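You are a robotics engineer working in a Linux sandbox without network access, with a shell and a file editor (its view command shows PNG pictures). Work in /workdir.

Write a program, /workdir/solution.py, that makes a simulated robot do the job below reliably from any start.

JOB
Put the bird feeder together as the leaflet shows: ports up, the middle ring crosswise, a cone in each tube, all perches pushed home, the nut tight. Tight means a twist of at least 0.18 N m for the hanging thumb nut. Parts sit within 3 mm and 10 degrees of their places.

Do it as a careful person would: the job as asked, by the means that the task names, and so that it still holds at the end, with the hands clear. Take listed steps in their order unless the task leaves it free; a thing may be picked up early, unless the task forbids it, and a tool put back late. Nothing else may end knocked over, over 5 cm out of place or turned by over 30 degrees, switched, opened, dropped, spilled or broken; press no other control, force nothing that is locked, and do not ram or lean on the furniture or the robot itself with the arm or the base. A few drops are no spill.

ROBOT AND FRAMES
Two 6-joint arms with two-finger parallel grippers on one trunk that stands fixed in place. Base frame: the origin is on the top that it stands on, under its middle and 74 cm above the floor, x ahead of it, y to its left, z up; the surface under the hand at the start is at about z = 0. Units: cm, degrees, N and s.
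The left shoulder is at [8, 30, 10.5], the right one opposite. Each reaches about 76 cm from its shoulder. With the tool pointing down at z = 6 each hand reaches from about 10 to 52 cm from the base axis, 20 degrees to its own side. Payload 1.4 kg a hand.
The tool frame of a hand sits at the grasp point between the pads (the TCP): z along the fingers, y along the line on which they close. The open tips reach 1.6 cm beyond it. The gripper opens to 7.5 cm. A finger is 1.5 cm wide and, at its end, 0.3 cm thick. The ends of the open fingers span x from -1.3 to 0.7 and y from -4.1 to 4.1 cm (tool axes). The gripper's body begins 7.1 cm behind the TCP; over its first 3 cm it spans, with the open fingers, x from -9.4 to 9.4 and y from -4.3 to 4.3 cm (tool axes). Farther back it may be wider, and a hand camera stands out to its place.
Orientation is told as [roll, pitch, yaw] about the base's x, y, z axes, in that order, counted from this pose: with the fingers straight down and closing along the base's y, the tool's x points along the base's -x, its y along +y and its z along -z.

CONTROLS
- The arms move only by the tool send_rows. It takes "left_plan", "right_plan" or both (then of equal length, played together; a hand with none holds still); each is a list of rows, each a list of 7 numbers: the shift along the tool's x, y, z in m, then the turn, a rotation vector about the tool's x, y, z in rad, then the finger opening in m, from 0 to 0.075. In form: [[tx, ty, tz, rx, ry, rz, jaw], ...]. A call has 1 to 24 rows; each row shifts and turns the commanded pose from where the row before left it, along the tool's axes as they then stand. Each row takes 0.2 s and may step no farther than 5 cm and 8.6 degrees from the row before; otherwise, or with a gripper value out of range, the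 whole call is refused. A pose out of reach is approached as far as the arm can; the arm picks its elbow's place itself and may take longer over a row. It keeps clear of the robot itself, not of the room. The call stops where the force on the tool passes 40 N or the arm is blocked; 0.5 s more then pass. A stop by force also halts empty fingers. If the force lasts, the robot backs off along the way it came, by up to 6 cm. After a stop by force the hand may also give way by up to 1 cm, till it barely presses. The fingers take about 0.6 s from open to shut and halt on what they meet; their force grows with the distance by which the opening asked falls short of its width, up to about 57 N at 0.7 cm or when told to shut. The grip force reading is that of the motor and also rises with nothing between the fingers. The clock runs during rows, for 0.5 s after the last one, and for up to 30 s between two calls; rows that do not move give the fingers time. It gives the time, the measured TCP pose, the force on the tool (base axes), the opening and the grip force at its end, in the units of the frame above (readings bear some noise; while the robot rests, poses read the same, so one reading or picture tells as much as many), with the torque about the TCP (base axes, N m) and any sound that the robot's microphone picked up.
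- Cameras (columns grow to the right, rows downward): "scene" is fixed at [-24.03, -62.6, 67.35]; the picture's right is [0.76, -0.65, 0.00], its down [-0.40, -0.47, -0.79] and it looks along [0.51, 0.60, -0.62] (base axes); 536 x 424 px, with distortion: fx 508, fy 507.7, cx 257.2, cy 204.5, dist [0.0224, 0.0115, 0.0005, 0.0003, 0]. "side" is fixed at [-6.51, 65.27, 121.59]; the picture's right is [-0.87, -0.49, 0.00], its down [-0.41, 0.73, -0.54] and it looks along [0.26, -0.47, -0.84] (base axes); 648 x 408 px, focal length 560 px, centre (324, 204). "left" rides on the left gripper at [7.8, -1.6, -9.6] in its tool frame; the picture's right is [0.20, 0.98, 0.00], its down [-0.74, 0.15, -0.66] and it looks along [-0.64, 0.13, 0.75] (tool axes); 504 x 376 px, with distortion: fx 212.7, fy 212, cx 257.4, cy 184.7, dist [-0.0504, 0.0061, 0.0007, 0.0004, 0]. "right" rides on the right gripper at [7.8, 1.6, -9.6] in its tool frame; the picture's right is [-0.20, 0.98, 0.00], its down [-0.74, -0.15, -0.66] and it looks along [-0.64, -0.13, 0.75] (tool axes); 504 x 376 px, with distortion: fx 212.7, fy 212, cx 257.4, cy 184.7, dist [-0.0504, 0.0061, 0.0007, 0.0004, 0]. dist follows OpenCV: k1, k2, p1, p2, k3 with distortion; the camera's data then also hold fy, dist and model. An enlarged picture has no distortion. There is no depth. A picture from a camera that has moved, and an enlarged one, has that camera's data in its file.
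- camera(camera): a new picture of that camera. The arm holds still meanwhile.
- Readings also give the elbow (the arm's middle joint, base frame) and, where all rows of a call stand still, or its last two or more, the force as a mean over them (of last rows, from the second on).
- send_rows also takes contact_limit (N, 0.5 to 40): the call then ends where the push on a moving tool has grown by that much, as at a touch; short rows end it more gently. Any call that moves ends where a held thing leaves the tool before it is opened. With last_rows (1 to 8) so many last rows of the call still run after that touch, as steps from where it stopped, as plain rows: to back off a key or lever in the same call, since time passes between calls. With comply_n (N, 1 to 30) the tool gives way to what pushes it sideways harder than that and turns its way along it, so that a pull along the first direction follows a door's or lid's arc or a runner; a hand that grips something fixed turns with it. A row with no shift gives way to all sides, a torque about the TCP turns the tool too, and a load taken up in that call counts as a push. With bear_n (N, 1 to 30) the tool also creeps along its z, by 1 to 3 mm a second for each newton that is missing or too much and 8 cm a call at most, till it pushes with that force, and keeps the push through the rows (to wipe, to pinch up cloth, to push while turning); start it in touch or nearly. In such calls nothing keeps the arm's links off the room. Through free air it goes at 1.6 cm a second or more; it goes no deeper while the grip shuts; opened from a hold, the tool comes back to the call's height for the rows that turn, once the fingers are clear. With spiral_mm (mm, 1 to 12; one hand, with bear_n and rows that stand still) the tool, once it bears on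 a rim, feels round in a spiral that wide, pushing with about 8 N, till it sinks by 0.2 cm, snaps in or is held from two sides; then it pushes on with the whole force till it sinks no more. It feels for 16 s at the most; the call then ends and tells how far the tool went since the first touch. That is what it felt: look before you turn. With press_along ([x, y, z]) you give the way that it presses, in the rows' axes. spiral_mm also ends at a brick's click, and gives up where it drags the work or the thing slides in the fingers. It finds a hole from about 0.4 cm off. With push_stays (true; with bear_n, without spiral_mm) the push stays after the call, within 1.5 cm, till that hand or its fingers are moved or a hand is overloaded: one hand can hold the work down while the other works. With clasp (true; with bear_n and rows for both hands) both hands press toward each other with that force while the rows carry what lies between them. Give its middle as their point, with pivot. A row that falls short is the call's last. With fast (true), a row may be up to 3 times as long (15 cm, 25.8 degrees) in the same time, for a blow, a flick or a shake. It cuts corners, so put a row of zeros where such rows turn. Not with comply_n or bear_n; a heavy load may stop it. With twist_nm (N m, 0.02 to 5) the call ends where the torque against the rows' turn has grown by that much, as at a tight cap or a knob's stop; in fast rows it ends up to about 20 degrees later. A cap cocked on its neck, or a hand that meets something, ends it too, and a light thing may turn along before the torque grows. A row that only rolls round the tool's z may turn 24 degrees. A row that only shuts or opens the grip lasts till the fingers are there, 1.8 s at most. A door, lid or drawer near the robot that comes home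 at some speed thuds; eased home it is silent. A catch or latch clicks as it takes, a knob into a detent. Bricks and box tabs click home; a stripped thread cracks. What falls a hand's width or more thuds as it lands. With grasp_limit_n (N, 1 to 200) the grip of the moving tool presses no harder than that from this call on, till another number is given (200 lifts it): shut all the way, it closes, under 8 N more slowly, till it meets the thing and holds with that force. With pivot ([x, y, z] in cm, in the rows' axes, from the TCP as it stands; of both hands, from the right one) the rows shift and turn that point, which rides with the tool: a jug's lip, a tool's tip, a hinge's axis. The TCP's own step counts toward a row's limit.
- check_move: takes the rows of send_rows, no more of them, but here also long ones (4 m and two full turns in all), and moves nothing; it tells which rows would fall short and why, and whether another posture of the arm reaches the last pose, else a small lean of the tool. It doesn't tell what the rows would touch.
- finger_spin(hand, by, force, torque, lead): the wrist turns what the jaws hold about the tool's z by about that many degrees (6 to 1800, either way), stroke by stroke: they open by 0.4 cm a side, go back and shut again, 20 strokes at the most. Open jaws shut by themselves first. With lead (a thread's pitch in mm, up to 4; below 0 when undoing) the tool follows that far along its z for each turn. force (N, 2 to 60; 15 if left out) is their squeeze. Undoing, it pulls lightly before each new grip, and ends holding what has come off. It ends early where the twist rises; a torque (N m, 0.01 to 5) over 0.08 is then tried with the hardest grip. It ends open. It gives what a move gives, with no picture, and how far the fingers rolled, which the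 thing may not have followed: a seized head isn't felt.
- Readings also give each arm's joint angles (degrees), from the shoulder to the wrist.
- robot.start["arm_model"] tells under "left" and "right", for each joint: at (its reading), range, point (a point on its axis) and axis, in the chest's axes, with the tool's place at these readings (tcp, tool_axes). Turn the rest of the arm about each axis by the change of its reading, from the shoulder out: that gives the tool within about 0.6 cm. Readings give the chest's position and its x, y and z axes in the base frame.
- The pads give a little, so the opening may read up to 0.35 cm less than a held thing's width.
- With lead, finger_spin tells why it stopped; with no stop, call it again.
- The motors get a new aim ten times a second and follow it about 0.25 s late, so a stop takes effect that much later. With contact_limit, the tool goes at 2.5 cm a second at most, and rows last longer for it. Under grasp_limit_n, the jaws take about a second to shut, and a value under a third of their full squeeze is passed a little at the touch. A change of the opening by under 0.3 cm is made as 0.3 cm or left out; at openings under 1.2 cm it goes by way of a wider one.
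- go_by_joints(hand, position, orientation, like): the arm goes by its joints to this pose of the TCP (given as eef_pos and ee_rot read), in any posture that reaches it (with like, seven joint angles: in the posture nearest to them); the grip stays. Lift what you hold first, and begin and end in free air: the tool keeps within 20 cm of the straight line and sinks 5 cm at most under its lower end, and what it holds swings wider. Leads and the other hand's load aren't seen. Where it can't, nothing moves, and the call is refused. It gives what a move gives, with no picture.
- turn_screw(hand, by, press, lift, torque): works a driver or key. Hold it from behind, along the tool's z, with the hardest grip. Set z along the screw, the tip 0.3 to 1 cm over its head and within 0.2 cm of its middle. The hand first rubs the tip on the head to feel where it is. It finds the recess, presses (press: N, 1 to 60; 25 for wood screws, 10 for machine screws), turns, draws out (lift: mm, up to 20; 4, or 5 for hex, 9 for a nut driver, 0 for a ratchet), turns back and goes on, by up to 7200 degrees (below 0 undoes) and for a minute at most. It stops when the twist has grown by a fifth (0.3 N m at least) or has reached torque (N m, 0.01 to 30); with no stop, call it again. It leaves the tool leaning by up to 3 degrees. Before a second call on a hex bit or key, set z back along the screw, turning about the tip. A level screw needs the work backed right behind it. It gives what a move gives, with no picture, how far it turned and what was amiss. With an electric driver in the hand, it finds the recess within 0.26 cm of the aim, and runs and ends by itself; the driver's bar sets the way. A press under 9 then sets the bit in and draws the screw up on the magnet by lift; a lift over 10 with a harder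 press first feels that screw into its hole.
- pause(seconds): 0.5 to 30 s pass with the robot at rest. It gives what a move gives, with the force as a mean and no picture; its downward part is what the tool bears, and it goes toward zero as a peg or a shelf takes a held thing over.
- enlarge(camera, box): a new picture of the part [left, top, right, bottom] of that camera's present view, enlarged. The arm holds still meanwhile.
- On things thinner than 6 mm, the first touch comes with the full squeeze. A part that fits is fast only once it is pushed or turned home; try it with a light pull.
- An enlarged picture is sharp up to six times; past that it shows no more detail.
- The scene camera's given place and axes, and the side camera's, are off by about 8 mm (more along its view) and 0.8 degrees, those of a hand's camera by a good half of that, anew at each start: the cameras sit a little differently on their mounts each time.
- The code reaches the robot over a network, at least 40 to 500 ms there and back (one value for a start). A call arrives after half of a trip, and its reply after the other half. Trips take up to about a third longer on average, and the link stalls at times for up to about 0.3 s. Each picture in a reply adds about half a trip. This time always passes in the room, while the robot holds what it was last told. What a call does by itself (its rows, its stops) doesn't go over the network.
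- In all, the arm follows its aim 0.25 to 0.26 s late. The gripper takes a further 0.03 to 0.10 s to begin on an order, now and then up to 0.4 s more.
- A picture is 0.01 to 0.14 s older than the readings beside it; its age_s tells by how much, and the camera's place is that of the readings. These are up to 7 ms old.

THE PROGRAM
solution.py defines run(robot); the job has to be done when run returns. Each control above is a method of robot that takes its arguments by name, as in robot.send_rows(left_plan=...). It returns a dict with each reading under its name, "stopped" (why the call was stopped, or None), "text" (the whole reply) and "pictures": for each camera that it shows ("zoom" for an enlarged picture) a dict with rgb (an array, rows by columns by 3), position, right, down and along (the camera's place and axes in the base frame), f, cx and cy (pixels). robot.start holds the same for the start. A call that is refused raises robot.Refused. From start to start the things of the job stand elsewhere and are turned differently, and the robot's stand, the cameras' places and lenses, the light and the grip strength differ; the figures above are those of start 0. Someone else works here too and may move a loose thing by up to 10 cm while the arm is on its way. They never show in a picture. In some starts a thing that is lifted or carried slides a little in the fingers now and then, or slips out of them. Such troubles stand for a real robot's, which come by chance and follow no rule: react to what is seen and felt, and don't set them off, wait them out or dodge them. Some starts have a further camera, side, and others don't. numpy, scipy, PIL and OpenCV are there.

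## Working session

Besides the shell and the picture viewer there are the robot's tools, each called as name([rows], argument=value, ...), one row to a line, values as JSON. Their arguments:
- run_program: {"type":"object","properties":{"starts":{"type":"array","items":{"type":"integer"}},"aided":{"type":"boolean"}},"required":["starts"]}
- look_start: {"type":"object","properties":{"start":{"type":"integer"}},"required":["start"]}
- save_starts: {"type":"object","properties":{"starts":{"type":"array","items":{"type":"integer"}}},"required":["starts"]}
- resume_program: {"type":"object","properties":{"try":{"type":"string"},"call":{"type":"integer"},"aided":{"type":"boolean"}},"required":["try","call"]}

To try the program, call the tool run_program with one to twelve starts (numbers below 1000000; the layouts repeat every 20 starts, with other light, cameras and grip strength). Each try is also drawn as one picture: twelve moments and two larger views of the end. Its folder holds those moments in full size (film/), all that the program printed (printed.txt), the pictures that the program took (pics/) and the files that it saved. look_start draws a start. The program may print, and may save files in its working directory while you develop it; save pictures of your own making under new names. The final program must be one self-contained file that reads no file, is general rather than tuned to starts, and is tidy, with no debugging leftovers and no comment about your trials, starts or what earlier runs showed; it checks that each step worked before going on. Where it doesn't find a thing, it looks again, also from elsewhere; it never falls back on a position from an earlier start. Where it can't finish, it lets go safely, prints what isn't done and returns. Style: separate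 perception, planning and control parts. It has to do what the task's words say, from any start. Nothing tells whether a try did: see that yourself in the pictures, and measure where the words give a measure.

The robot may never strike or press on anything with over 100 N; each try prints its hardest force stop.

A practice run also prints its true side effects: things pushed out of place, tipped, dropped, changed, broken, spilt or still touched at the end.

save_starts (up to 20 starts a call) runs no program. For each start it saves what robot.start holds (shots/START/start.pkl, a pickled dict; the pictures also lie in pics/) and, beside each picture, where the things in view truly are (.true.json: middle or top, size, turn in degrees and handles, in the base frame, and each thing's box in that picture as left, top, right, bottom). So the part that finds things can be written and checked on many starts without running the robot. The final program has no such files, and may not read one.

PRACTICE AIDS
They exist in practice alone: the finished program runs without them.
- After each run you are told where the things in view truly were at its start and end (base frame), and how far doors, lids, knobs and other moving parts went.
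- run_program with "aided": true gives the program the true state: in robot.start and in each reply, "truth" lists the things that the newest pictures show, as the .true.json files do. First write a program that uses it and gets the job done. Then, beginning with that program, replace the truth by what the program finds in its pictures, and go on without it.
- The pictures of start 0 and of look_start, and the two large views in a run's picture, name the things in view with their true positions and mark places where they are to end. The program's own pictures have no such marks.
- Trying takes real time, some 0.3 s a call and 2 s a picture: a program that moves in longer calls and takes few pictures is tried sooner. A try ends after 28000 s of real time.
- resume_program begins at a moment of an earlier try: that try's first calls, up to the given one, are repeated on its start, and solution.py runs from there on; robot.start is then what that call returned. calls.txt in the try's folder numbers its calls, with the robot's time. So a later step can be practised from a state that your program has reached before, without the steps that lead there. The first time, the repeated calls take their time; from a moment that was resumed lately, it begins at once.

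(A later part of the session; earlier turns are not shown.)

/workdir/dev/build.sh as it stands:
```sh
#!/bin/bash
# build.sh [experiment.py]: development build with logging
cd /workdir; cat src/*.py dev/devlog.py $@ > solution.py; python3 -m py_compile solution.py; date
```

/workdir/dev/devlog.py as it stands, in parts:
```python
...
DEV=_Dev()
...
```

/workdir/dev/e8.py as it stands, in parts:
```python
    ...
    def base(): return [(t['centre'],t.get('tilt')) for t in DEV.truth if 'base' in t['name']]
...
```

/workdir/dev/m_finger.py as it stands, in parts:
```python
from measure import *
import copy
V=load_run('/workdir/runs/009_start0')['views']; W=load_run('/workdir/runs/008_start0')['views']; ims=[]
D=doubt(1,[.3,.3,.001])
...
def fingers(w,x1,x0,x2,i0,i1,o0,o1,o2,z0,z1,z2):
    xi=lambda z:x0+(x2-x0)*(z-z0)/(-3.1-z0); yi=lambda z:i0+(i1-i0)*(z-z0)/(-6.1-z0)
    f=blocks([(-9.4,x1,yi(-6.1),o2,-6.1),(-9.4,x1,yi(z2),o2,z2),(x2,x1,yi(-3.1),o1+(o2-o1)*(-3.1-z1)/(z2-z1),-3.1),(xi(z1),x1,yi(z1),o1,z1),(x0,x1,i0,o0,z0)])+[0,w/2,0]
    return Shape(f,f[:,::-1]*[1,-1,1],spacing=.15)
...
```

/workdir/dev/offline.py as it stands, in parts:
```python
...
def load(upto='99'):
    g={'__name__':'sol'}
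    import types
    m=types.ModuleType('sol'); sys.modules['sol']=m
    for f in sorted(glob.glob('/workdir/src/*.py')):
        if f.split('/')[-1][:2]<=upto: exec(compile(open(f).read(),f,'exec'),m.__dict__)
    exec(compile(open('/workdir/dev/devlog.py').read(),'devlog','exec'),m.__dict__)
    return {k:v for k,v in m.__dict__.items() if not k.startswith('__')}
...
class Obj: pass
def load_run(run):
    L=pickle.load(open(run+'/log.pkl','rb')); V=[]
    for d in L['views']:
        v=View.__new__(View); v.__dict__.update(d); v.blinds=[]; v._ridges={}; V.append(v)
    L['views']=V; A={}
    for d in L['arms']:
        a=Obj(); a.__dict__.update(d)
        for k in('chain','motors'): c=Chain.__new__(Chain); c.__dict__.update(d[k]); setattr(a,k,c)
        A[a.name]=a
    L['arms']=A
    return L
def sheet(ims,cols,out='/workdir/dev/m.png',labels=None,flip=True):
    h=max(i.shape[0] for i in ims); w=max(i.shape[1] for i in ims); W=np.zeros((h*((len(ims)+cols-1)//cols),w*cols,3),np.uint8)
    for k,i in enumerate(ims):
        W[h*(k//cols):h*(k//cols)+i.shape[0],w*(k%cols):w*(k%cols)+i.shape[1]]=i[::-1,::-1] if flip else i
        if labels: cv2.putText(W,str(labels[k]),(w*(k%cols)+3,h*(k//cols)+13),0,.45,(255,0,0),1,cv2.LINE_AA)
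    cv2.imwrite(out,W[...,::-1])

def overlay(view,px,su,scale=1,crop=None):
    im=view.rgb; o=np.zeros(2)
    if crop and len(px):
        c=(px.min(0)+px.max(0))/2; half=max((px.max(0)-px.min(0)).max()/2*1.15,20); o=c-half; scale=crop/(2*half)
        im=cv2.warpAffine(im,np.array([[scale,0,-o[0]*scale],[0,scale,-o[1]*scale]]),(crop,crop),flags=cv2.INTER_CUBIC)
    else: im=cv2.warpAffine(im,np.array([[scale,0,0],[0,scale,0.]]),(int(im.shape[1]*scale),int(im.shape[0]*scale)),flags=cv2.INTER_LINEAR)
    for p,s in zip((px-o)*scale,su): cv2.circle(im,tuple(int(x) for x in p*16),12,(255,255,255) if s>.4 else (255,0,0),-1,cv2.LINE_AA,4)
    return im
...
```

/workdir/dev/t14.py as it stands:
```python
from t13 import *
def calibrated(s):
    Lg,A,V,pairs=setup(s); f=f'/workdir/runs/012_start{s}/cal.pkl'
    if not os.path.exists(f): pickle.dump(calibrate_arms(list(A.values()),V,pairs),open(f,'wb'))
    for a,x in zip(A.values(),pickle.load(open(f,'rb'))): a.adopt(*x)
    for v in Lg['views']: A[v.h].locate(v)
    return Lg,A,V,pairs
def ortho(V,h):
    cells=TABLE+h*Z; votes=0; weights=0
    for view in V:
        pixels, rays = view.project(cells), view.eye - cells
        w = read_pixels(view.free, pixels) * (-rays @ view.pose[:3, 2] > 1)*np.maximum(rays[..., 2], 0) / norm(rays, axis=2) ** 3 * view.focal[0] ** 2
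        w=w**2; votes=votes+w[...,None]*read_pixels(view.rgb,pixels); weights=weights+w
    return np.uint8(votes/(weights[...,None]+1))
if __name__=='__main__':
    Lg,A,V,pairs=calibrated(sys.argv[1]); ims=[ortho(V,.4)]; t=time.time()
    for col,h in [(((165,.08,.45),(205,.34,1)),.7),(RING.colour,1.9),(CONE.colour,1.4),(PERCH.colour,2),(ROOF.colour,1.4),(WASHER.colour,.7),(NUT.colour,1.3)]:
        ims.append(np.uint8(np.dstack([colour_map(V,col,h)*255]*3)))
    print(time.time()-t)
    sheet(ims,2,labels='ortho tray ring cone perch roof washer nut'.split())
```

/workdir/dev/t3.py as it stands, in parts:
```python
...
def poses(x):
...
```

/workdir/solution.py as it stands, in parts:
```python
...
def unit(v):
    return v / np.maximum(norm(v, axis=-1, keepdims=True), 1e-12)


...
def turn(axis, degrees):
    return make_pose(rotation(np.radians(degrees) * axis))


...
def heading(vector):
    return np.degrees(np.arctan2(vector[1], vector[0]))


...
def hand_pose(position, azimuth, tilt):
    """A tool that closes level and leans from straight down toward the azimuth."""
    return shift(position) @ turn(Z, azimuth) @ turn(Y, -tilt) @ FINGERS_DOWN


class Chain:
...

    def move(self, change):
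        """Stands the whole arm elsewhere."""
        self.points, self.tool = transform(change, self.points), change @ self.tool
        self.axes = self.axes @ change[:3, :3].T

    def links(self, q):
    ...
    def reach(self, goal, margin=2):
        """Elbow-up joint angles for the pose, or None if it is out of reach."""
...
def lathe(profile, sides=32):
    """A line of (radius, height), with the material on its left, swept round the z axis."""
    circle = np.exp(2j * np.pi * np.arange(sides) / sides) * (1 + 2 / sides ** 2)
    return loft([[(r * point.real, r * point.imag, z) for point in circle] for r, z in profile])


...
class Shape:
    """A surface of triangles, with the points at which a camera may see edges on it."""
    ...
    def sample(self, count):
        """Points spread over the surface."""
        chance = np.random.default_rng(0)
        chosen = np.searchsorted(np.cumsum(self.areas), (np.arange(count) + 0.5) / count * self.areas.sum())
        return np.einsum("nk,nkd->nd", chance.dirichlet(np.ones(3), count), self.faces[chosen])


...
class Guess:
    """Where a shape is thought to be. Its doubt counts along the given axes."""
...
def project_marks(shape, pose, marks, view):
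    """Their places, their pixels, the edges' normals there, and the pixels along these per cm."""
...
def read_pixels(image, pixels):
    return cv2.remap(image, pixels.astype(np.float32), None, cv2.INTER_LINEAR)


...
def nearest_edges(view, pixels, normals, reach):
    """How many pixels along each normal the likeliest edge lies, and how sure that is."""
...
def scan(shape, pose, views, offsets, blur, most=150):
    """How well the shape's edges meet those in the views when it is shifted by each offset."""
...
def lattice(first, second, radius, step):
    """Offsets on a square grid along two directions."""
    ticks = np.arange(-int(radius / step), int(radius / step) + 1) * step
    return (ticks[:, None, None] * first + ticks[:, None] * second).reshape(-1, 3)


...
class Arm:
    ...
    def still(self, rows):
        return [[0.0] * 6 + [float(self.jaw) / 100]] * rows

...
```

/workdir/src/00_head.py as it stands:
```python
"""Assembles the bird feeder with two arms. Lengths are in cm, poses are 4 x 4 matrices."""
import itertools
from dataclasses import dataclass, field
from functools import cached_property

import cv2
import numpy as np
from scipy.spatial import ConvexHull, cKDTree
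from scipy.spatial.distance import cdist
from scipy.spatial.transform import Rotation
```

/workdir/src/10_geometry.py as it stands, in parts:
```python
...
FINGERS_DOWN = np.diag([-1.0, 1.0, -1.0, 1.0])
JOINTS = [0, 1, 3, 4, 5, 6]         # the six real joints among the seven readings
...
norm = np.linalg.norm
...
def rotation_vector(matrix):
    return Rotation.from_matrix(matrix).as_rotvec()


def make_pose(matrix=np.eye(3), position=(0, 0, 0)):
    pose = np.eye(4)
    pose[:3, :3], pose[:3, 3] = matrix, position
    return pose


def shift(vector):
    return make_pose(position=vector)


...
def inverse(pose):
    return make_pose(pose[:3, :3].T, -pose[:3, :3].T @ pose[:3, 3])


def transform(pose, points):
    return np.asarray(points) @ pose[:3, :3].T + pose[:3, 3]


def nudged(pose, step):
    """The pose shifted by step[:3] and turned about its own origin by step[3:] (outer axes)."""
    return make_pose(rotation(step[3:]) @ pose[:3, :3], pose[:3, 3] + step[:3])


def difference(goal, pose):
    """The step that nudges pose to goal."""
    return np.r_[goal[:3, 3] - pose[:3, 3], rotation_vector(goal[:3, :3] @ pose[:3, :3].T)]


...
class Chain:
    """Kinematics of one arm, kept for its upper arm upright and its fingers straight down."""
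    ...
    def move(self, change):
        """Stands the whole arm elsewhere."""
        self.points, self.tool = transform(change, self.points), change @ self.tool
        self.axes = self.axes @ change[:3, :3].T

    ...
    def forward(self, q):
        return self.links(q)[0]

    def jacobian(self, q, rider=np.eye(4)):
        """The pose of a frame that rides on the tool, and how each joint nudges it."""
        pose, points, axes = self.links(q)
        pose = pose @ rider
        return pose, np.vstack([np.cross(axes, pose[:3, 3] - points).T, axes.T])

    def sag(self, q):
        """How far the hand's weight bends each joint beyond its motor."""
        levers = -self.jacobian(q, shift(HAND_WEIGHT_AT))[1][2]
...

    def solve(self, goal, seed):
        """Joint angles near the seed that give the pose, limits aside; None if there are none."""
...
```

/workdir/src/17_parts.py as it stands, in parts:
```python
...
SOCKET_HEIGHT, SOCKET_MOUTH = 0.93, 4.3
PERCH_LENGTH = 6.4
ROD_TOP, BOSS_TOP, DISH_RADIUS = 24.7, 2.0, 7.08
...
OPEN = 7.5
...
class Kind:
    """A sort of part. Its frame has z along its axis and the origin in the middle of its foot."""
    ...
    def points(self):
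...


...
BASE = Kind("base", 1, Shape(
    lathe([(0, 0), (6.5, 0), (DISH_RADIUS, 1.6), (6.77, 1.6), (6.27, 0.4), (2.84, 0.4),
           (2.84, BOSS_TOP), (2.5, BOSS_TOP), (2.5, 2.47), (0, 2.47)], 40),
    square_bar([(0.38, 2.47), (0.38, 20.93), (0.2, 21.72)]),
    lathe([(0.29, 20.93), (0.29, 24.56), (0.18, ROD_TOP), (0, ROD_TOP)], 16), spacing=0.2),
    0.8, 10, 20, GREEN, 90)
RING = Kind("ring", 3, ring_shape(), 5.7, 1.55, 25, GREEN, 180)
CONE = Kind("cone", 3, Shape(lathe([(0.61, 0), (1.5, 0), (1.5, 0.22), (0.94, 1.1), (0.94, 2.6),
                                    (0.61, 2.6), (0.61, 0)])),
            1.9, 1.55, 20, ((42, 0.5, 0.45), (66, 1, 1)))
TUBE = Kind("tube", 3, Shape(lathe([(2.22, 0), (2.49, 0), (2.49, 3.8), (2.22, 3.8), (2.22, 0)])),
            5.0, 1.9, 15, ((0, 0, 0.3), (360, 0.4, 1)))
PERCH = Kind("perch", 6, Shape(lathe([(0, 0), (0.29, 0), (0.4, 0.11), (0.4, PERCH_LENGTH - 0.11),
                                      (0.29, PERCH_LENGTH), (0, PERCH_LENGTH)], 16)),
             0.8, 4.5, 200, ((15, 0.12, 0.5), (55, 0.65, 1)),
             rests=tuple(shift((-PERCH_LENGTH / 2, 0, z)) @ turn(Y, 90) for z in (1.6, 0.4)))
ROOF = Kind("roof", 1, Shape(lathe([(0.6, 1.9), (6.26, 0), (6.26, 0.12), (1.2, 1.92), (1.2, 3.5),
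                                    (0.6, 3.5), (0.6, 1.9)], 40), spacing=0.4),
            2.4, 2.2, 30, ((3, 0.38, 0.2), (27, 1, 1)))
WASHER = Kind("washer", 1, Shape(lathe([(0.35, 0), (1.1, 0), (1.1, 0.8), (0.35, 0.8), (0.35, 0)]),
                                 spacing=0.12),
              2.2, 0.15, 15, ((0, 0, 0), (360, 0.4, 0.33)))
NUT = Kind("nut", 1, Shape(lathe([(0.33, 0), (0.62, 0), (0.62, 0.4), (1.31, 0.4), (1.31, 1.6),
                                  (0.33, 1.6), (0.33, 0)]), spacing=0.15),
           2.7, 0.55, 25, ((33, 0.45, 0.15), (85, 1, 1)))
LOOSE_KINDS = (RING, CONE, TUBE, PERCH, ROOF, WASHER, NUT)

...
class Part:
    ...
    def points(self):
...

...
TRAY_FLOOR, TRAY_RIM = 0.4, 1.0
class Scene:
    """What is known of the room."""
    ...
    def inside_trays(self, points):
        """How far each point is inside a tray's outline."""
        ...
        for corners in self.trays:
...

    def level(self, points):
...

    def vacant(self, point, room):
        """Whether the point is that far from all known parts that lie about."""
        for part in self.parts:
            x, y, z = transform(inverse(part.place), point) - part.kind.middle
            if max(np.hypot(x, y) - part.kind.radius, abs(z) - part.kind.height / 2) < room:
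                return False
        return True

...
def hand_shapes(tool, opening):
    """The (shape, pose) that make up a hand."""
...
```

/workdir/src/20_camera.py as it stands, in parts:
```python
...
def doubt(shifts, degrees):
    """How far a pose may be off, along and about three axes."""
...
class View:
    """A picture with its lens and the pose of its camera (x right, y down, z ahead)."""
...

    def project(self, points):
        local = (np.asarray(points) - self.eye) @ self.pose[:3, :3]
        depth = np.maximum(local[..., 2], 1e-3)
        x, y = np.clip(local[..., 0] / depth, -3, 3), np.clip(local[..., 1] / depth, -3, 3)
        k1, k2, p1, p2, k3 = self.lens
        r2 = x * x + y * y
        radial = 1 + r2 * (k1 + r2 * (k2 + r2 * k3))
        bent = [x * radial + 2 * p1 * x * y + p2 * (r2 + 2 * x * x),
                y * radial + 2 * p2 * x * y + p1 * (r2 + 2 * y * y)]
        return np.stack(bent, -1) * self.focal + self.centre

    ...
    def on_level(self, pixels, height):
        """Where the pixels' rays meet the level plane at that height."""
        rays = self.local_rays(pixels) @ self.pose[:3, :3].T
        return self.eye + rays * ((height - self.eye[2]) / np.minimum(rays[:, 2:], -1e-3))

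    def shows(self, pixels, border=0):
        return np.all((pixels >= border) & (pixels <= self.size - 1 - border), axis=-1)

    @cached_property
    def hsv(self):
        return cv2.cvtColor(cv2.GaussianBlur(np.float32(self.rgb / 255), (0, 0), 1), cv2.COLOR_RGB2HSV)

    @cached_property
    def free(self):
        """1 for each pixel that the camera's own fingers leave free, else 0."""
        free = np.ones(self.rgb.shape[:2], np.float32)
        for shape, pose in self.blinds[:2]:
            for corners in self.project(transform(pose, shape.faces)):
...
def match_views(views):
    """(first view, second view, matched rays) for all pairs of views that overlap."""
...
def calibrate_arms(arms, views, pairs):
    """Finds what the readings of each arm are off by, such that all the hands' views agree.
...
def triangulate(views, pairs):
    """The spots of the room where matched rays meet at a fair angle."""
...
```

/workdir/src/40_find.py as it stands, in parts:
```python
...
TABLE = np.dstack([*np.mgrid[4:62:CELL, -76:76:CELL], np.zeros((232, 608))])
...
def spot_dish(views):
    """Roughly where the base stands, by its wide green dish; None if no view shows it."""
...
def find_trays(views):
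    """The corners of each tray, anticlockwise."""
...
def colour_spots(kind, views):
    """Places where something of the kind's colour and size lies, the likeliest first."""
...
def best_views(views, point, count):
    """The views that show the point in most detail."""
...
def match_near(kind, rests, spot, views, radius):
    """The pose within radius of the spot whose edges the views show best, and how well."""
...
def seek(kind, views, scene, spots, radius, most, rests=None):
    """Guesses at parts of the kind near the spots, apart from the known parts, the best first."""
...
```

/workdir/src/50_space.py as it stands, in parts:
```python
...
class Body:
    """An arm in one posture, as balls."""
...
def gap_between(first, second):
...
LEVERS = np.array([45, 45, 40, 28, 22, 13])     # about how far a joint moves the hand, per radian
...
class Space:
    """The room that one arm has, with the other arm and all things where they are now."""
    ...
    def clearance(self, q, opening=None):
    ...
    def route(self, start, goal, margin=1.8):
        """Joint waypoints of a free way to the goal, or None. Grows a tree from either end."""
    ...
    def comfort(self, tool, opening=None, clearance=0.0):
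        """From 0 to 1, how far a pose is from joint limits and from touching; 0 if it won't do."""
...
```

View /workdir/dev/m.png

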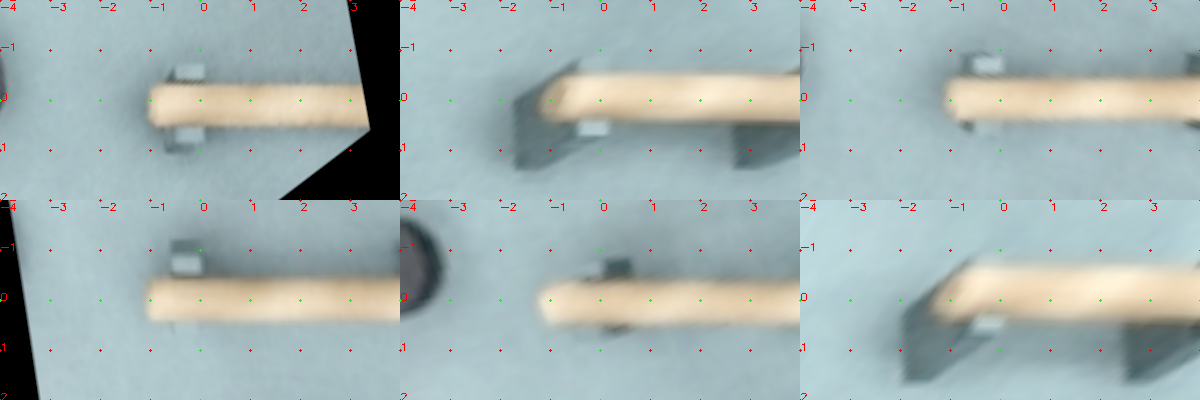

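```bash
cd /workdir
cat > src/60_arm.py <<'E'


# ======================================================================================
# Control: the arms
# ======================================================================================

MAX_ROWS = 24
FRICTION_LAG = np.radians([0.1, 0.1, 0.07, 0.25, 0.28, 0.3])
COMPLIANCE = 0.01 / np.array([350, 380, 380, 20, 20, 20])      # radians for each N cm
PACE = np.array([40, 40, 35, 30, 25, 25])                       # cm of way that a radian counts for


def eased(count):
    """Fractions of a move that start and end gently."""
    t = np.arange(1, count + 1) / count
    return t if count < 4 else 0.5 * t + 0.25 * (1 - np.cos(np.pi * t))


def play(paths, rest=0, **options):
    """Leads each arm through its true joint angles, then rests; returns why they stopped, or None."""
    aims = {arm: arm.aims_for(path, 3 if options.get("fast") else 1) for arm, path in paths.items()}
    count = max(map(len, aims.values())) - 1 + rest
    aims = {arm: poses + poses[-1:] * (count + 1 - len(poses)) for arm, poses in aims.items()}
    lead = next(iter(aims))
    for first in range(0, count, MAX_ROWS):
        legs = {arm: poses[first:first + MAX_ROWS + 1] for arm, poses in aims.items()}
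        plans = {arm.name + "_plan": arm.rows_for(leg) for arm, leg in legs.items()}
        reply = lead.robot.send_rows(**plans, **options)
        lead.read(reply)
        lead.partner.read(reply)
        stop = reply["stopped"] or ("out of reach" if "out of reach" in reply["text"] else None)
        for arm, leg in legs.items():
            arm.aim = leg[-1]
            if stop:
                arm.halted(leg, reply["text"])
        DEV.move(lead, plans, options, reply)  # DEV
        if stop:
            return stop
    return None


class Arm:
    """Moves one arm in true poses, by way of what its motors have to read for them."""

    def __init__(self, robot, name):
        start = robot.start
        self.robot, self.name = robot, name
        self.motors = Chain(start["arm_model"][name], start["chest position"])
        self.chain = Chain(start["arm_model"][name], start["chest position"])
        self.offsets = np.zeros(6)
        self.partner = None
        self.read(start)
        self.aim = self.told            # the commanded pose, as the motors tell poses
        self.home = self.q_goal = self.q
        self.lead = np.zeros(6)         # how far the command runs ahead, against friction
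        self.strain = np.zeros(6)       # and how far beyond that, to exert a force
        self.jaw = OPEN
        self.lens = View(start["pictures"][name])
        self.camera = self.mount = inverse(self.told) @ self.lens.pose

    def read(self, reply):
        angles = Rotation.from_euler("xyz", reply[self.name + "_ee_rot"], degrees=True)
        self.told = make_pose(angles.as_matrix(), reply[self.name + "_eef_pos"]) @ FINGERS_DOWN
        self.q_told = np.radians(reply[self.name + "_joint angles"])[JOINTS]
        self.q_told = self.joints_for(self.told)
        self.width = reply[self.name + "_gripper_width"]
        self.force = np.array(reply.get(self.name + "_mean force", reply[self.name + "_force"]))
        self.torque = np.array(reply[self.name + "_wrist_torque"])

    def joints_for(self, told):
        q = self.motors.solve(told, self.q_told)
        return self.q_told if q is None else q

    def true_joints(self, q_told):
        return q_told + self.offsets + self.motors.sag(q_told)

    def told_for(self, q):
        return self.motors.forward(q - self.offsets - self.motors.sag(q - self.offsets))

    @property
    def q(self):
        return self.true_joints(self.q_told)

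    @property
    def place(self):
        return self.chain.forward(self.q)

    @property
    def goal(self):
        return self.chain.forward(self.q_goal)

    def adopt(self, offsets, camera, foot):
        """Takes on a calibration."""
        self.q_goal = self.q_goal + offsets - self.offsets
        self.offsets, self.camera = offsets, camera
        self.chain.low, self.chain.high = self.motors.low + offsets, self.motors.high + offsets
        self.chain.move(shift(foot))

    def prospect(self, tool, opening=OPEN):
        """The view, without a picture of its own, that the camera would have from that pose."""
        view = copy.copy(self.lens)
        view.pose, view.blinds = tool @ self.camera, hand_shapes(tool, opening)
        return view

    def look(self, points=None):
        """A picture of the hand's camera, enlarged to frame the points if there are any."""
        if points is None:
            reply = self.robot.camera(camera=self.name)
            view = View(reply["pictures"][self.name])
        else:
            box = self.prospect(self.place).frame(points)
            reply = self.robot.enlarge(camera=self.name, box=box)
            view = View(reply["pictures"]["zoom"])
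        view.q = self.joints_for(view.pose @ inverse(self.mount))
        view.hand, view.width = self.name, self.width
        self.locate(view)
        view.blinds += hand_shapes(self.partner.place, self.partner.width)
        DEV.view(self, view, reply)  # DEV
        return view

    def locate(self, view):
        tool = self.chain.forward(self.true_joints(view.q))
        view.pose, view.blinds = tool @ self.camera, hand_shapes(tool, view.width)

    def aims_for(self, path, stride):
        """The commanded poses, from the present one on, that lead through the joint angles."""
        aims, before = [self.aim], self.q
        for q in path:
            share = np.clip((q - before) / np.radians(0.1), -1, 1)
            self.lead = self.lead * (1 - np.abs(share)) + FRICTION_LAG * share
            self.q_goal = before = q
            step = difference(self.told_for(q + self.lead + self.strain), aims[-1])
            pieces = int(max(norm(step[:3]) / 4.8, norm(step[3:]) / np.radians(8.3)) / stride) + 1
            aims += [nudged(aims[-1], step * (k + 1) / pieces) for k in range(pieces)]
        return aims

    def rows_for(self, aims):
        steps = [inverse(a) @ b for a, b in zip(aims, aims[1:])]
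        return [np.r_[step[:3, 3] / 100, rotation_vector(step[:3, :3]), self.jaw / 100].round(9).tolist()
                for step in steps]

    def halted(self, leg, text):
        """Finds the commanded pose again after a stop on the way through these aims."""
        self.aim, self.q_goal = self.told, self.q
        self.lead = self.strain = np.zeros(6)
        if "on the row's line" in text:
            line = [nudged(a, t * difference(b, a)) for a, b in zip(leg, leg[1:])
                    for t in np.linspace(0, 1, 20)]
            self.aim = min(line, key=lambda aim: norm(difference(aim, self.told) / doubt(1, 10)))

    def sweep(self, waypoints, speed=22, rest=1):
        """Goes by the joints through the waypoints, at about that many cm a second."""
        path, q = [], self.q_goal
        for goal in waypoints:
            way = np.abs((goal - q) * PACE).max()
            path += [q + (goal - q) * t for t in eased(int(way / (0.2 * speed)) + 1)]
            q = goal
        return play({self: path}, rest)

    def path_through(self, poses):
        q, path = self.q_goal, []
        for pose in poses:
            solved = self.chain.solve(pose, q)
            q = q if solved is None else solved
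            path.append(q)
        return path

    def line(self, goal, speed=8, rest=0, **options):
        """Goes straight to a pose, at about that many cm a second."""
        start, step = self.goal, difference(goal, self.goal)
        count = int(max(norm(step[:3]), 20 * norm(step[3:])) / (0.2 * speed)) + 1
        return play({self: self.path_through(nudged(start, step * t) for t in eased(count))}, rest, **options)

    def settle(self, goal, within=0.08, tries=4):
        """Goes straight to a pose in free air, and makes up for what the arm ends off it."""
        for _ in range(tries):
            if self.line(goal, 6):
                return False
            miss = difference(self.told, self.told_for(self.q_goal))
            print("      settle", self.name, miss[:3], np.degrees(self.q - self.q_goal))  # DEV
            if norm(miss[:3]) < within:
                break
            self.aim = nudged(self.aim, 0.5 * miss)
        return True

    def exert(self, force, point):
        """From the next move on, the hand pushes with that force at that point."""
        rider = shift(transform(inverse(self.goal), point))
        self.strain = COMPLIANCE * (force @ self.chain.jacobian(self.q_goal, rider)[1][:3])

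    def set_jaw(self, opening, **options):
        self.jaw = min(OPEN, opening)
        return play({self: []}, 1, **options)
E
python3 - <<'E'
s=open('/workdir/src/00_head.py').read().replace("import itertools","import copy\nimport itertools"); open('/workdir/src/00_head.py','w').write(s)
s=open('/workdir/src/20_camera.py').read()
s=s.replace('''    @cached_property
    def hsv(self):''','''    def frame(self, points):
        """The part of the picture, of its own proportions, that holds the points."""
        pixels = np.clip(self.project(points), 0, self.size)
        half = self.size / 2 * np.clip(((np.ptp(pixels, axis=0) + 30) / self.size).max(), 1 / 6, 1)
        middle = np.clip((pixels.min(0) + pixels.max(0)) / 2, half, self.size - half)
        return [int(round(edge)) for edge in (*(middle - half), *(middle + half))]

    @cached_property
    def hsv(self):''')
open('/workdir/src/20_camera.py','w').write(s)
E
grep -h "reach\|meet\|row's line" runs/*/printed.txt | cut -c1-260 | sort | uniq | head
```

```text
   [36] left left hand out of reach, approached as far as the arm can: row 8 (row 8: the arm would meet the robot's body; short by 0.2 cm and 5.0 degrees)
   [37] left left hand out of reach, approached as far as the arm can: row 1 (row 1: the arm would meet the robot's body; short by 0.3 cm and 0.0 degrees)
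   [4] left stopped in row 14 (left hand): the force on the tool changed by as much as was asked; the commanded pose now lies on the row's line, as far along as the tool got
   [84] right right hand out of reach, approached as far as the arm can: row 3 (row 3: the arm would meet the other arm; short by 0.3 cm and 1.0 degrees)
STOP stopped in row 6 (left hand): the force on the tool changed by as much as was asked; the commanded pose now lies on the row's line, as far along as the tool got
every row is in reach
stopped in row 14 (left hand): the force on the tool changed by as much as was asked; the commanded pose now lies on the row's line, as far along as the tool got [18.99 -4.88  4.21] [15.28  6.77  1.78] [15.64  5.17  2.11] [1.5 2.2 7.1]
```

```bash
cd /workdir; python3 - <<'E'
s=open('src/50_space.py').read()
s=s[:s.index("\n\nSIGHT = ")]
open('src/50_space.py','w').write(s)
s=open('src/40_find.py').read()
s+='''

def find_leaflet(spots):
    """Points all over the upright board that most of the high spots lie on; None without one."""
    spots = spots[(spots[:, 2] > 3) & (spots[:, 2] < 35) & (spots[:, 0] > 35) & (spots[:, 0] < 75)]
    chance, best = np.random.default_rng(0), spots[:0]
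    for _ in range(300 * (len(spots) > 60)):
        a, b, c = chance.choice(spots, 3, replace=False)
        normal = unit(np.cross(b - a, c - a))
        if abs(normal[0]) > 0.6:
            best = max(best, spots[np.abs((spots - a) @ normal) < 0.7], key=len)
    if len(best) < 60:
        return None
    normal = np.linalg.svd(best - best.mean(0), full_matrices=False)[2][2]
    across = unit(np.cross(Z, normal))
    up = np.cross(normal, across)
    foot = best.mean(0) - up * best.mean(0)[2] / up[2]
    left, right = np.percentile((best - foot) @ across, [2, 98])
    print("leaflet", len(spots), len(best), foot, up, left, right)  # DEV
    return np.array([foot + a * across + b * up
                     for a in np.arange(left - 6, right + 7, 1.5) for b in np.arange(0, 36, 1.5)])


def find_base(views, spot):
    """A guess at the base near that spot, free to lean."""
    views = list({*best_views(views, spot + Z, 5), *best_views(views, spot + 22 * Z, 4)})
    guess = Guess(BASE.shape, match_near(BASE, BASE.rests, spot, views, 2)[1], doubt(1, [2, 2, 8]))
    fit([guess], views, 0.4)
    return guess


def relate(part, target, own_view, other_view, play):
    """Sees a held part and its target in two views: that of its own hand and that of the other.

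    The two arms' reckonings differ a little, so the target is told in that of the part's arm.
    Returns the guesses at both.
    """
    offsets = np.mgrid[-7:8, -7:8, -7:8].reshape(3, -1).T * 0.12
    scores = (scan(part.kind.shape, part.place, [other_view], offsets, 0.07)
              + scan(target.kind.shape, target.place, [own_view], -offsets, 0.07))
    offset = offsets[np.argmax(scores * (1 - 0.3 * np.sum(offsets ** 2, 1)))]
    other_view.move(shift(-offset))
    guesses = [Guess(part.kind.shape, part.place, doubt(0.2, 2)),
               Guess(target.kind.shape, shift(-offset) @ target.place, doubt(0.2, play))]
    fit(guesses, [own_view, other_view], 0.08, doubt(0.05, 0.1))
    print("      relate", offset, scores.max().round(2), [round(g.support, 2) for g in guesses])  # DEV
    return guesses
'''
open('src/40_find.py','w').write(s)
s=open('src/20_camera.py').read()
s=s.replace('''    def project(self, points):''','''    def move(self, change):
        self.pose = change @ self.pose
        self.blinds = [(shape, change @ pose) for shape, pose in self.blinds[:3]] + self.blinds[3:]

    def project(self, points):''')
open('src/20_camera.py','w').write(s)
E
cat > src/55_plan.py <<'E'


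# ======================================================================================
# Planning: where to look from, how to grasp, where to work
# ======================================================================================

SIGHT = np.array([1.8, 0, 3.0])         # the camera has a free view through this point of the tool
HOVER = shift(4.5 * Z)
CHANCE = np.random.default_rng(0)


def aimed(arm, target, distance, tilts, roll):
    """A random pose of the hand from which its camera looks at the target."""
    eye = arm.camera[:3, 3]
    return (hand_pose(target, CHANCE.uniform(0, 360), CHANCE.uniform(*tilts))
            @ turn(X, CHANCE.uniform(-roll, roll))
            @ shift(-eye - CHANCE.uniform(*distance) * unit(SIGHT - eye)))


def detail(view, points):
    """From 0 to 1, how well a view shows each of these points of the table."""
    rays = view.eye - points
    free = read_pixels(view.free, view.project(points)[None])[0] * (-rays @ view.pose[:3, 2] > 1)
    return free * np.minimum(1, np.maximum(unit(rays)[:, 2], points[:, 2] > 8) * 900 / np.sum(rays ** 2, 1))


def survey_postures(space, points, count, tilts=(-25, 30), clearance=3.5):
    """Postures whose views between them show the points several times over."""
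    arm, options = space.arm, []
    for _ in range(6000):
        tool = aimed(arm, CHANCE.choice(points), (23, 34), tilts, 30)
        if len(options) < 10 * count + 20 and space.comfort(tool, clearance=clearance) > 0.45:
            options.append((arm.chain.reach(tool), detail(arm.prospect(tool), points)))
    wanted, chosen = np.ones(len(points)), []
    while options and len(chosen) < count:
        q, shown = options.pop(np.argmax([wanted @ shown for _, shown in options]))
        wanted *= 1 - 0.5 * shown
        chosen.append(q)
    return chosen


def tour(start, postures):
    """The postures in an order that keeps the way short."""
    order, left = [start], list(postures)
    while left:
        order.append(left.pop(np.argmin([norm((q - order[-1]) * LEVERS) for q in left])))
    return order[1:]


def grasp_at(point, azimuth, tilt):
    """The hand with its finger tips either side of the point."""
    return hand_pose(point, azimuth, tilt) @ shift((-np.clip(tilt / 75, -0.5, 0.56), 0, -1.58))


def opening_for(kind):
    return min(OPEN, kind.width + 1.8)


def ease_of(space, tool, opening):
    """How comfortable it is to come down to a pose from above."""
    ease = space.comfort(tool, opening, 0.25)
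    return ease and min(ease, *(space.comfort(shift(height * Z) @ tool, opening, 0.25)
                                for height in (1.5, 3, HOVER[2, 3])))


def socket_pose(side, depth):
    """A perch that is so deep in a ring's socket (side 0 or 180), in the ring's frame."""
    return turn(Z, side) @ shift((SOCKET_MOUTH - depth, 0, SOCKET_HEIGHT)) @ turn(Y, 90)


def meeting(scene, ring, perch, side):
    """Poses of the ring and of the perch in its socket's mouth that suit both arms, or None."""
    holder, pusher = ring.carrier, perch.carrier
    spaces = [Space(arm, scene, without=[arm.partner], partner=False) for arm in (holder, pusher)]
    between = (holder.chain.points[0] + pusher.chain.points[0]) / 2
    mouth = socket_pose(side, 0)
    across = heading((inverse(ring.pose @ mouth))[:3, 1]) - heading(inverse(perch.pose)[:3, 2])
    options = []
    for attempt in range(40000):
        if len(options) > 30 - attempt / 1000:
            break
        spot = between + CHANCE.uniform((10, -22, 2), (38, 22, 32))
        held = hand_pose(spot, heading(spot - holder.chain.points[0]) + CHANCE.uniform(-70, 70),
                         CHANCE.uniform(0, 90)) @ turn(Z, CHANCE.uniform(-150, 150))
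        seat = mouth @ turn(Z, across + CHANCE.choice((0, 180)))
        pushing = [held @ ring.pose @ seat @ shift(-depth * Z) @ inverse(perch.pose) for depth in (2, -3)]
        postures = pusher.chain.reach(pushing[0], 18), holder.chain.reach(held, 18)
        if any(q is None for q in postures):
            continue
        gap = gap_between(Body(pusher, postures[0], pusher.width).all,
                          Body(holder, postures[1], holder.width).all)
        ease = min(spaces[0].comfort(held, clearance=4), *(spaces[1].comfort(tool, clearance=4) for tool in pushing))
        if gap > 0.8 and ease:
            options.append((ease - 0.02 * spot[2], held @ ring.pose, seat, gap))
    print("   meeting", attempt, len(options), options and max(options, key=lambda option: option[0])[::3])  # DEV
    return max(options, key=lambda option: option[0])[1:3] if options else None
E
cat > src/70_work.py <<'E'


# ======================================================================================
# Control: looking round and handling things
# ======================================================================================

class Trouble(Exception):
    """A step didn't work out."""


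IN_HAND = doubt([0.3, 0.1, 0.3], [3, 6, 5])
RESTING = doubt([0.5, 0.5, 0.02], [0.2, 0.2, 6])


class Bench:
    """The two arms, what they know of the room, and the ways in which they keep that up to date."""

    def __init__(self, robot):
        self.robot = robot
        self.arms = left, right = Arm(robot, "left"), Arm(robot, "right")
        left.partner, right.partner = right, left
        self.scene = None
        DEV.arms = self.arms  # DEV

    def go(self, arm, q, margin=2.0):
        """Takes the arm to a posture through free air."""
        way = None if q is None else Space(arm, self.scene).route(arm.q_goal, q, margin)
        if way is None:
            raise Trouble(f"no free way for the {arm.name} arm")
        if arm.sweep(way):
            raise Trouble(f"the {arm.name} arm was stopped on its way")

    def look_round(self, postures):
        """Views from those of each arm's postures that it can get to."""
        views = []
        for arm, wanted in postures.items():
            for q in tour(arm.q, wanted) + [arm.home]:
                space = Space(arm, self.scene)
                way = space.route(arm.q_goal, q, 3.5) if space.clearance(q) > 1 else None
                if way and not arm.sweep(way, 28, 2):
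                    views.append(arm.look())
        return views

    def table_points(self, arm):
        """Points of the table on this arm's side of the base."""
        points, foot = TABLE[::12, ::12].reshape(-1, 3) + Z, arm.chain.points[0]
        aside = (points[:, 1] - self.scene.base.place[1, 3]) * np.sign(foot[1])
        return points[(aside > -8) & (aside < 52) & (points[:, 0] > 12) & (points[:, 0] < 52)
                      & (norm(points - foot, axis=1) < 56)]

    def survey(self):
        """Looks all over the table, calibrates the arms by it, and finds what stands there."""
        fixed = [View(picture) for name, picture in self.robot.start["pictures"].items()
                 if name in ("scene", "side")]
        views = [arm.look() for arm in self.arms]
        for arm, view in zip(self.arms, views):
            arm.lens.free = view.free
        dish = spot_dish(fixed + views)
        scene = self.scene = Scene(Part(BASE, shift(dish)))
        front = max(arm.place[0, 3] for arm in self.arms) + 13
        scene.fixtures = np.r_[(front, 0, 15) + lattice(Y, Z / 4, 70, 2),
                               (35, 0, 3.5) + lattice(X / 3, Y, 70, 2),
                               dish + Shape(lathe([(7, 0), (7, ROD_TOP), (0, ROD_TOP)])).sample(600)]
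        rod = dish + np.outer((10, 18, 25), Z)
        spaces = [Space(arm, scene) for arm in self.arms]
        views += self.look_round({space.arm: survey_postures(space, self.table_points(space.arm), 12)
                                  + survey_postures(space, rod, 3, (40, 65)) for space in spaces})
        pairs = match_views(views)
        for arm, calibration in zip(self.arms, calibrate_arms(self.arms, views, pairs)):
            arm.adopt(*calibration)
        self.reframe(np.eye(4), views)
        leaning = find_base(views, spot_dish(views)).pose
        scene.base.pose = shift(leaning[:3, 3] * (1, 1, 0))
        self.reframe(scene.base.pose @ turn(Z, heading(leaning[:3, 0])) @ inverse(leaning), views)
        scene.trays = find_trays(views)
        for kind in LOOSE_KINDS:
            if kind is TUBE:
                spots = TABLE[::24, ::24].reshape(-1, 3)
                guesses = seek(kind, views, scene, spots[scene.inside_trays(spots) > -1], 3.2, kind.count + 2)
            else:
                guesses = seek(kind, views, scene, colour_spots(kind, views)[:kind.count + 8], 1, kind.count + 2)
            print("  ", kind.name, " ".join("%.2f(%.1f %.1f %.2f)" % (g.support, *g.pose[:3, 3]) for g in guesses))  # DEV
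            scene.parts += [Part(kind, guess.pose) for guess in guesses[:kind.count]]
        middles = np.array([part.middle for part in scene.parts])
        rise = middles[:, 2] - scene.level(middles) - [transform(p.kind.rests[0], p.kind.middle)[2] for p in scene.parts]
        slope = np.linalg.lstsq(np.c_[middles[:, :2], np.ones(len(rise))], rise, rcond=None)[0]
        print("level", np.degrees(slope[:2]), slope[2], rise - np.c_[middles[:, :2], np.ones(len(rise))] @ slope)  # DEV
        change = nudged(np.eye(4), np.array([0, 0, -slope[2], -slope[1], slope[0], 0]))
        self.reframe(change, views)
        for part in scene.parts:
            part.pose = scene.rested(part.kind, change @ part.pose)
        leaflet = find_leaflet(triangulate(views, pairs))
        scene.fixtures = np.r_[leaflet, scene.tray_points()]

    def reframe(self, change, views):
        for arm in self.arms:
            arm.chain.move(change)
            for view in views:
                if view.hand == arm.name:
                    arm.locate(view)

    def see_lying(self, arm, part):
        """Corrects the place of a part that lies before the arm's camera."""
        view = arm.look(part.middle + (part.points - part.middle) * (1 + 1.5 / part.kind.span))
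        offsets = lattice(X, Y, 1.2, 0.12)
        scores = scan(part.kind.shape, part.place, [view], offsets, 0.08)
        guess = Guess(part.kind.shape, shift(offsets[scores.argmax()]) @ part.place, RESTING)
        fit([guess], [view], 0.1, doubt(0.01, 0.01))
        print("   lying", part.kind.name, difference(guess.pose, part.place) / doubt(1, 1), round(guess.support, 2))  # DEV
        part.pose = guess.pose

    def see_held(self, part):
        """Corrects the place of a part in the fingers."""
        arm = part.carrier
        view = arm.look(part.middle + (part.points - part.middle) * (1 + 0.5 / part.kind.span))
        offsets = lattice(arm.place[:3, 0], arm.place[:3, 2], 0.8, 0.1)
        scores = scan(part.kind.shape, part.place, [view], offsets, 0.07) * (1 - 0.3 * np.sum(offsets ** 2, 1))
        guess = Guess(part.kind.shape, shift(offsets[scores.argmax()]) @ part.place, IN_HAND, arm.place[:3, :3])
        fit([guess], [view], 0.1, doubt(0.01, 0.01))
        print("   held", part.kind.name, difference(inverse(arm.place) @ guess.pose, part.pose) / doubt(1, 1), round(guess.support, 2), arm.width)  # DEV
        part.pose = inverse(arm.place) @ guess.pose

    def take(self, arm, part, tool):
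        """Picks a part up with the hand in that pose."""
        grasp = inverse(part.place) @ tool
        arm.jaw = OPEN
        self.go(arm, arm.chain.reach(HOVER @ tool))
        self.see_lying(arm, part)
        tool = part.place @ grasp
        arm.jaw = opening_for(part.kind)
        arm.line(HOVER @ tool, rest=1)
        arm.settle(tool, 0.12)
        arm.set_jaw(0, grasp_limit_n=part.kind.squeeze)
        part.pose, part.carrier = inverse(arm.place) @ part.place, arm
        part.pose = shift(-transform(part.pose, part.kind.middle)[1] * Y) @ part.pose
        arm.line(HOVER @ tool, rest=1)
        self.see_held(part)

    def best_grasp(self, part, tools, arms):
        options = []
        for arm in arms:
            space = Space(arm, self.scene, without=[part], partner=False)
            options += [(ease_of(space, tool, opening_for(part.kind)) * liking, arm, tool) for liking, tool in tools]
        ease, arm, tool = max(options, key=lambda option: option[0])
        if not ease:
            raise Trouble(f"no way to grasp the {part.kind.name}")
        return arm, tool
E
python3 - <<'E'
s=open('/workdir/src/17_parts.py').read()
s=s.replace("LOOSE_KINDS = (RING, CONE, TUBE, PERCH, ROOF, WASHER, NUT)","LOOSE_KINDS = (ROOF, RING, CONE, PERCH, NUT, WASHER, TUBE)     # the plainest to see first")
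s=s.replace('''    def vacant(self''','''    def rested(self, kind, pose):
        """The nearest pose in which such a part lies still."""
        middle = transform(pose, kind.middle)
        spot, options = middle * (1, 1, 0) + self.level(middle[None]) * Z, []
        for rest in kind.rests:
            along = 0 if abs(rest[2, 2]) > 0.99 else 2
            options.append(shift(spot) @ turn(Z, heading(pose[:3, along]) - heading(rest[:3, along])) @ rest)
        return min(options, key=lambda option: norm(option[:3, 2:] - pose[:3, 2:]))

    def tray_points(self):
        """Points on the trays' rims and on the forks in which the perches lie."""
        rims = [np.linspace((*a, TRAY_RIM - 0.1), (*b, TRAY_RIM - 0.1), 60)
                for corners in self.trays for a, b in zip(corners, np.roll(corners, 1, 0))]
        forks = list(itertools.product((-2.6, -2.2, 2.2, 2.6), (-0.65, 0.65), (-0.9, -0.1)))
        return np.concatenate([np.zeros((0, 3))] + rims + [
            transform(shift(part.middle) @ turn(Z, heading(part.place[:3, 2])), forks)
            for part in self.parts if part.kind is PERCH and part.middle[2] > 1.5])

    def vacant(self''')
open('/workdir/src/17_parts.py','w').write(s)
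E
cat > dev/devlog.py <<'E'

import pickle as _pk, time as _time, io as _io, base64 as _b64, zlib as _zl, traceback as _tb
class _Dev:
    def __init__(s): s.views=[]; s.moves=[]; s.tag=''; s.truth=None; s.calls=0; s.t0=_time.time(); s.reply=None; s.fits=[]; s.notes=[]; s.checks={}; s.arms=[]
    def view(s,arm,view,reply):
        s.calls+=1; view.h=arm.name if arm else 'fixed'; view.tag=s.tag; view.call=s.calls; view.truth=s.truth=reply.get('truth')
        view.hands=[(a.place,a.width) for a in ((arm,arm.partner) if arm else ())]
        view.index=len(s.views); s.views.append({k:(cv2.imencode('.png',v)[1] if k=='rgb' else v) for k,v in view.__dict__.items() if k not in('blinds','edges','grain','hsv','free') and not k.startswith('_')})
    def move(s,arm,plan,options,reply):
        s.calls+=1; s.truth=reply.get('truth'); s.reply=reply
        s.moves.append(dict(call=s.calls,h=arm.name,tag=s.tag,opt=options,aim=arm.aim,told=arm.told,q=arm.q,q_goal=arm.q_goal,pose=arm.place,goal=arm.goal,d={k:v for k,v in reply.items() if k!='pictures'}))
        extra=[l for l in reply['text'].split('\n') if not l.startswith(('left_','right_','chest','time_s','left joints allow','right joints allow','stops so far'))]
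        if extra: print('   [%d]'%s.calls,arm.name,' | '.join(extra)[:200])
    def fit(s,guesses,views,marks):
        rec=dict(tag=s.tag,call=s.calls,poses=[g.pose for g in guesses],support=[g.support for g in guesses],views=[])
        for j,v in enumerate(views):
            px=[];su=[]
            for i,g in enumerate(guesses):
                m=marks[i*len(views)+j]
                if len(m)>2:
                    _,p,n,ga=project_marks(g.shape,g.pose,m,v); px.append(p); su.append(nearest_edges(v,p,n,np.hypot(.02*norm(ga,axis=1),.9))[1])
            rec['views'].append((getattr(v,'index',None),v.pose,np.concatenate(px).astype(np.float32) if px else np.zeros((0,2)),np.concatenate(su).astype(np.float16) if px else np.zeros(0)))
        s.fits.append(rec)
    def true(s,word):
        return [t for t in s.truth or [] if word in t['name']]
    def check(s,job,label):
        G=globals(); names={id(v):k for k,v in G.items() if isinstance(v,(Kind,Shape)) or (isinstance(v,type) and v.__module__==Kind.__module__)}
        class P(_pk.Pickler):
            def persistent_id(p,o): return 'robot' if o is job.robot else names.get(id(o))
        for a in job.arms: a.lens.rgb=a.lens.rgb*0
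        f=_io.BytesIO(); P(f).dump(job); s.checks[s.calls]=(label,_b64.b64encode(_zl.compress(f.getvalue())).decode()); s.tag=label
        print('== call',s.calls,label,'t=%.0f'%(s.reply['time_s'] if s.reply else 0),'real',round(_time.time()-s.t0))
    def restore(s,robot):
        G=globals()
        if 'STATE' not in G: return None
        class U(_pk.Unpickler):
            def persistent_load(u,k): return robot if k=='robot' else G[k]
        job=U(_io.BytesIO(_zl.decompress(_b64.b64decode(STATE[1])))).load(); s.arms=job.arms; s.calls=STATE[0]
        return job
    def save(s,job=None):
        arms=[dict(name=a.name,offsets=a.offsets,camera=a.camera,mount=a.mount,chain=a.chain.__dict__,motors=a.motors.__dict__) for a in s.arms]
        _pk.dump(dict(views=s.views,moves=s.moves,arms=arms,fits=s.fits,notes=s.notes,checks=s.checks),open('log.pkl','wb')); print('real',round(_time.time()-s.t0),'cpu',round(_time.process_time()),'calls',s.calls,'pics',len(s.views))
DEV=_Dev()
np.set_printoptions(precision=2,suppress=True,linewidth=200)
E
cat > dev/state.py <<'E'
"state.py RUN CALL: appends that checkpoint to solution.py"
import sys,pickle,glob
L=pickle.load(open(glob.glob(f'/workdir/runs/{sys.argv[1]}*')[0]+'/log.pkl','rb')); c=int(sys.argv[2])
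open('/workdir/solution.py','a').write(f'\nSTATE=({c},"{L["checks"][c][1]}")\n'); print(L['checks'][c][0],len(L['checks'][c][1]))
E
python3 - <<'E'
s=open('/workdir/dev/offline.py').read()
s=s.replace("v._ridges={}; V.append(v)","""v._ridges={}; V.append(v)
        if v.rgb.ndim<3: v.rgb=cv2.imdecode(v.rgb,1)
        for p,w in d.get('hands',[]): v.blinds+=hand_shapes(p,w)""")
s=s.replace("def load_run(run):\n","def load_run(run):\n    if '/' not in run: run=sorted(glob.glob(f'/workdir/runs/{run}*'))[0]\n")
open('/workdir/dev/offline.py','w').write(s)
E
cat > dev/fits.py <<'E'
"fits.py RUN call_from call_to [cols] [size]: the fits made between these calls"
from offline import *
L=load_run(sys.argv[1]); a,b=int(sys.argv[2]),int(sys.argv[3]); size=int(sys.argv[5]) if len(sys.argv)>5 else 380; ims=[];lab=[]
for r in L['fits']:
    if a<=r['call']<=b:
        for i,_,px,su in r['views']:
            if i is not None: v=L['views'][i]; ims.append(overlay(v,px,su,scale=size/v.rgb.shape[1])); lab.append(f"c{v.call} {v.h[0]} {r['tag']} "+' '.join('%.2f'%x for x in r['support']))
print(len(ims)); sheet(ims[:20],int(sys.argv[4]) if len(sys.argv)>4 else 4,labels=lab)
E
cat > dev/e11.py <<'E'
def run(robot):
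    try: main(robot)
    except Exception: _tb.print_exc(file=__import__('sys').stdout)
    DEV.save()
def main(robot):
    b=DEV.restore(robot)
    if b is None:
        b=Bench(robot); b.survey(); DEV.check(b,'surveyed')
    L,R=b.arms; sc=b.scene
    if not any(p.carrier for p in sc.parts):
        ring=max([p for p in sc.parts if p.kind is RING],key=lambda p:-abs(p.middle[0]-32))
        yaw=heading(ring.place[:3,0])
        arm,tool=b.best_grasp(ring,[(1-abs(t)/100-abs(a)/100,grasp_at(ring.place[:3,3]+.5*Z,yaw+s+a,t)) for s in(0,180) for a in(0,15,-15) for t in(0,10,-10)],[L])
        b.take(arm,ring,tool); DEV.check(b,'ring')
        perch=max([p for p in sc.parts if p.kind is PERCH],key=lambda p:p.middle[0]+.1*p.middle[1])
        ax=perch.place[:3,2]
        arm,tool=b.best_grasp(perch,[(1-abs(t+10)/100,grasp_at(perch.middle+s*.5*ax-.6*Z,heading(s*ax),t)) for s in(1,-1) for t in(0,-10,-20)],[R])
        b.take(arm,perch,tool)
        if perch.pose[0,2]>0: perch.pose=perch.pose@shift(PERCH_LENGTH*Z)@turn(X,180)
        DEV.check(b,'perch')
        place,seat=meeting(sc,ring,perch,0); print(place)
        b.go(L,L.chain.reach(place@inverse(ring.pose))); b.go(R,R.chain.reach(place@seat@shift(3*Z)@inverse(perch.pose)))
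        R.line(ring.place@seat@shift(.8*Z)@inverse(perch.pose),rest=1)
        b.seat=seat; DEV.check(b,'met')
    ring,perch=[next(p for p in sc.parts if p.carrier is a) for a in (L,R)]; seat=b.seat
    for k in range(4):
        gp,gr=rel(b,ring,perch)
        R.settle(gr.pose@seat@shift(.4*Z)@inverse(gp.pose)@R.place,.04,3)
def rel(b,ring,perch):
    L,R=b.arms; pts=np.r_[ring.points,perch.points]
    gp,gr=relate(perch,ring,R.look(pts),L.look(pts),2)
    e=inverse(gr.pose@b.seat)@gp.pose; print('   rel',e[:3,3],np.degrees(e[:2,2]))
    return gp,gr
E
dev/build.sh dev/e11.py
```

```text
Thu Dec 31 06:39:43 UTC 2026
```

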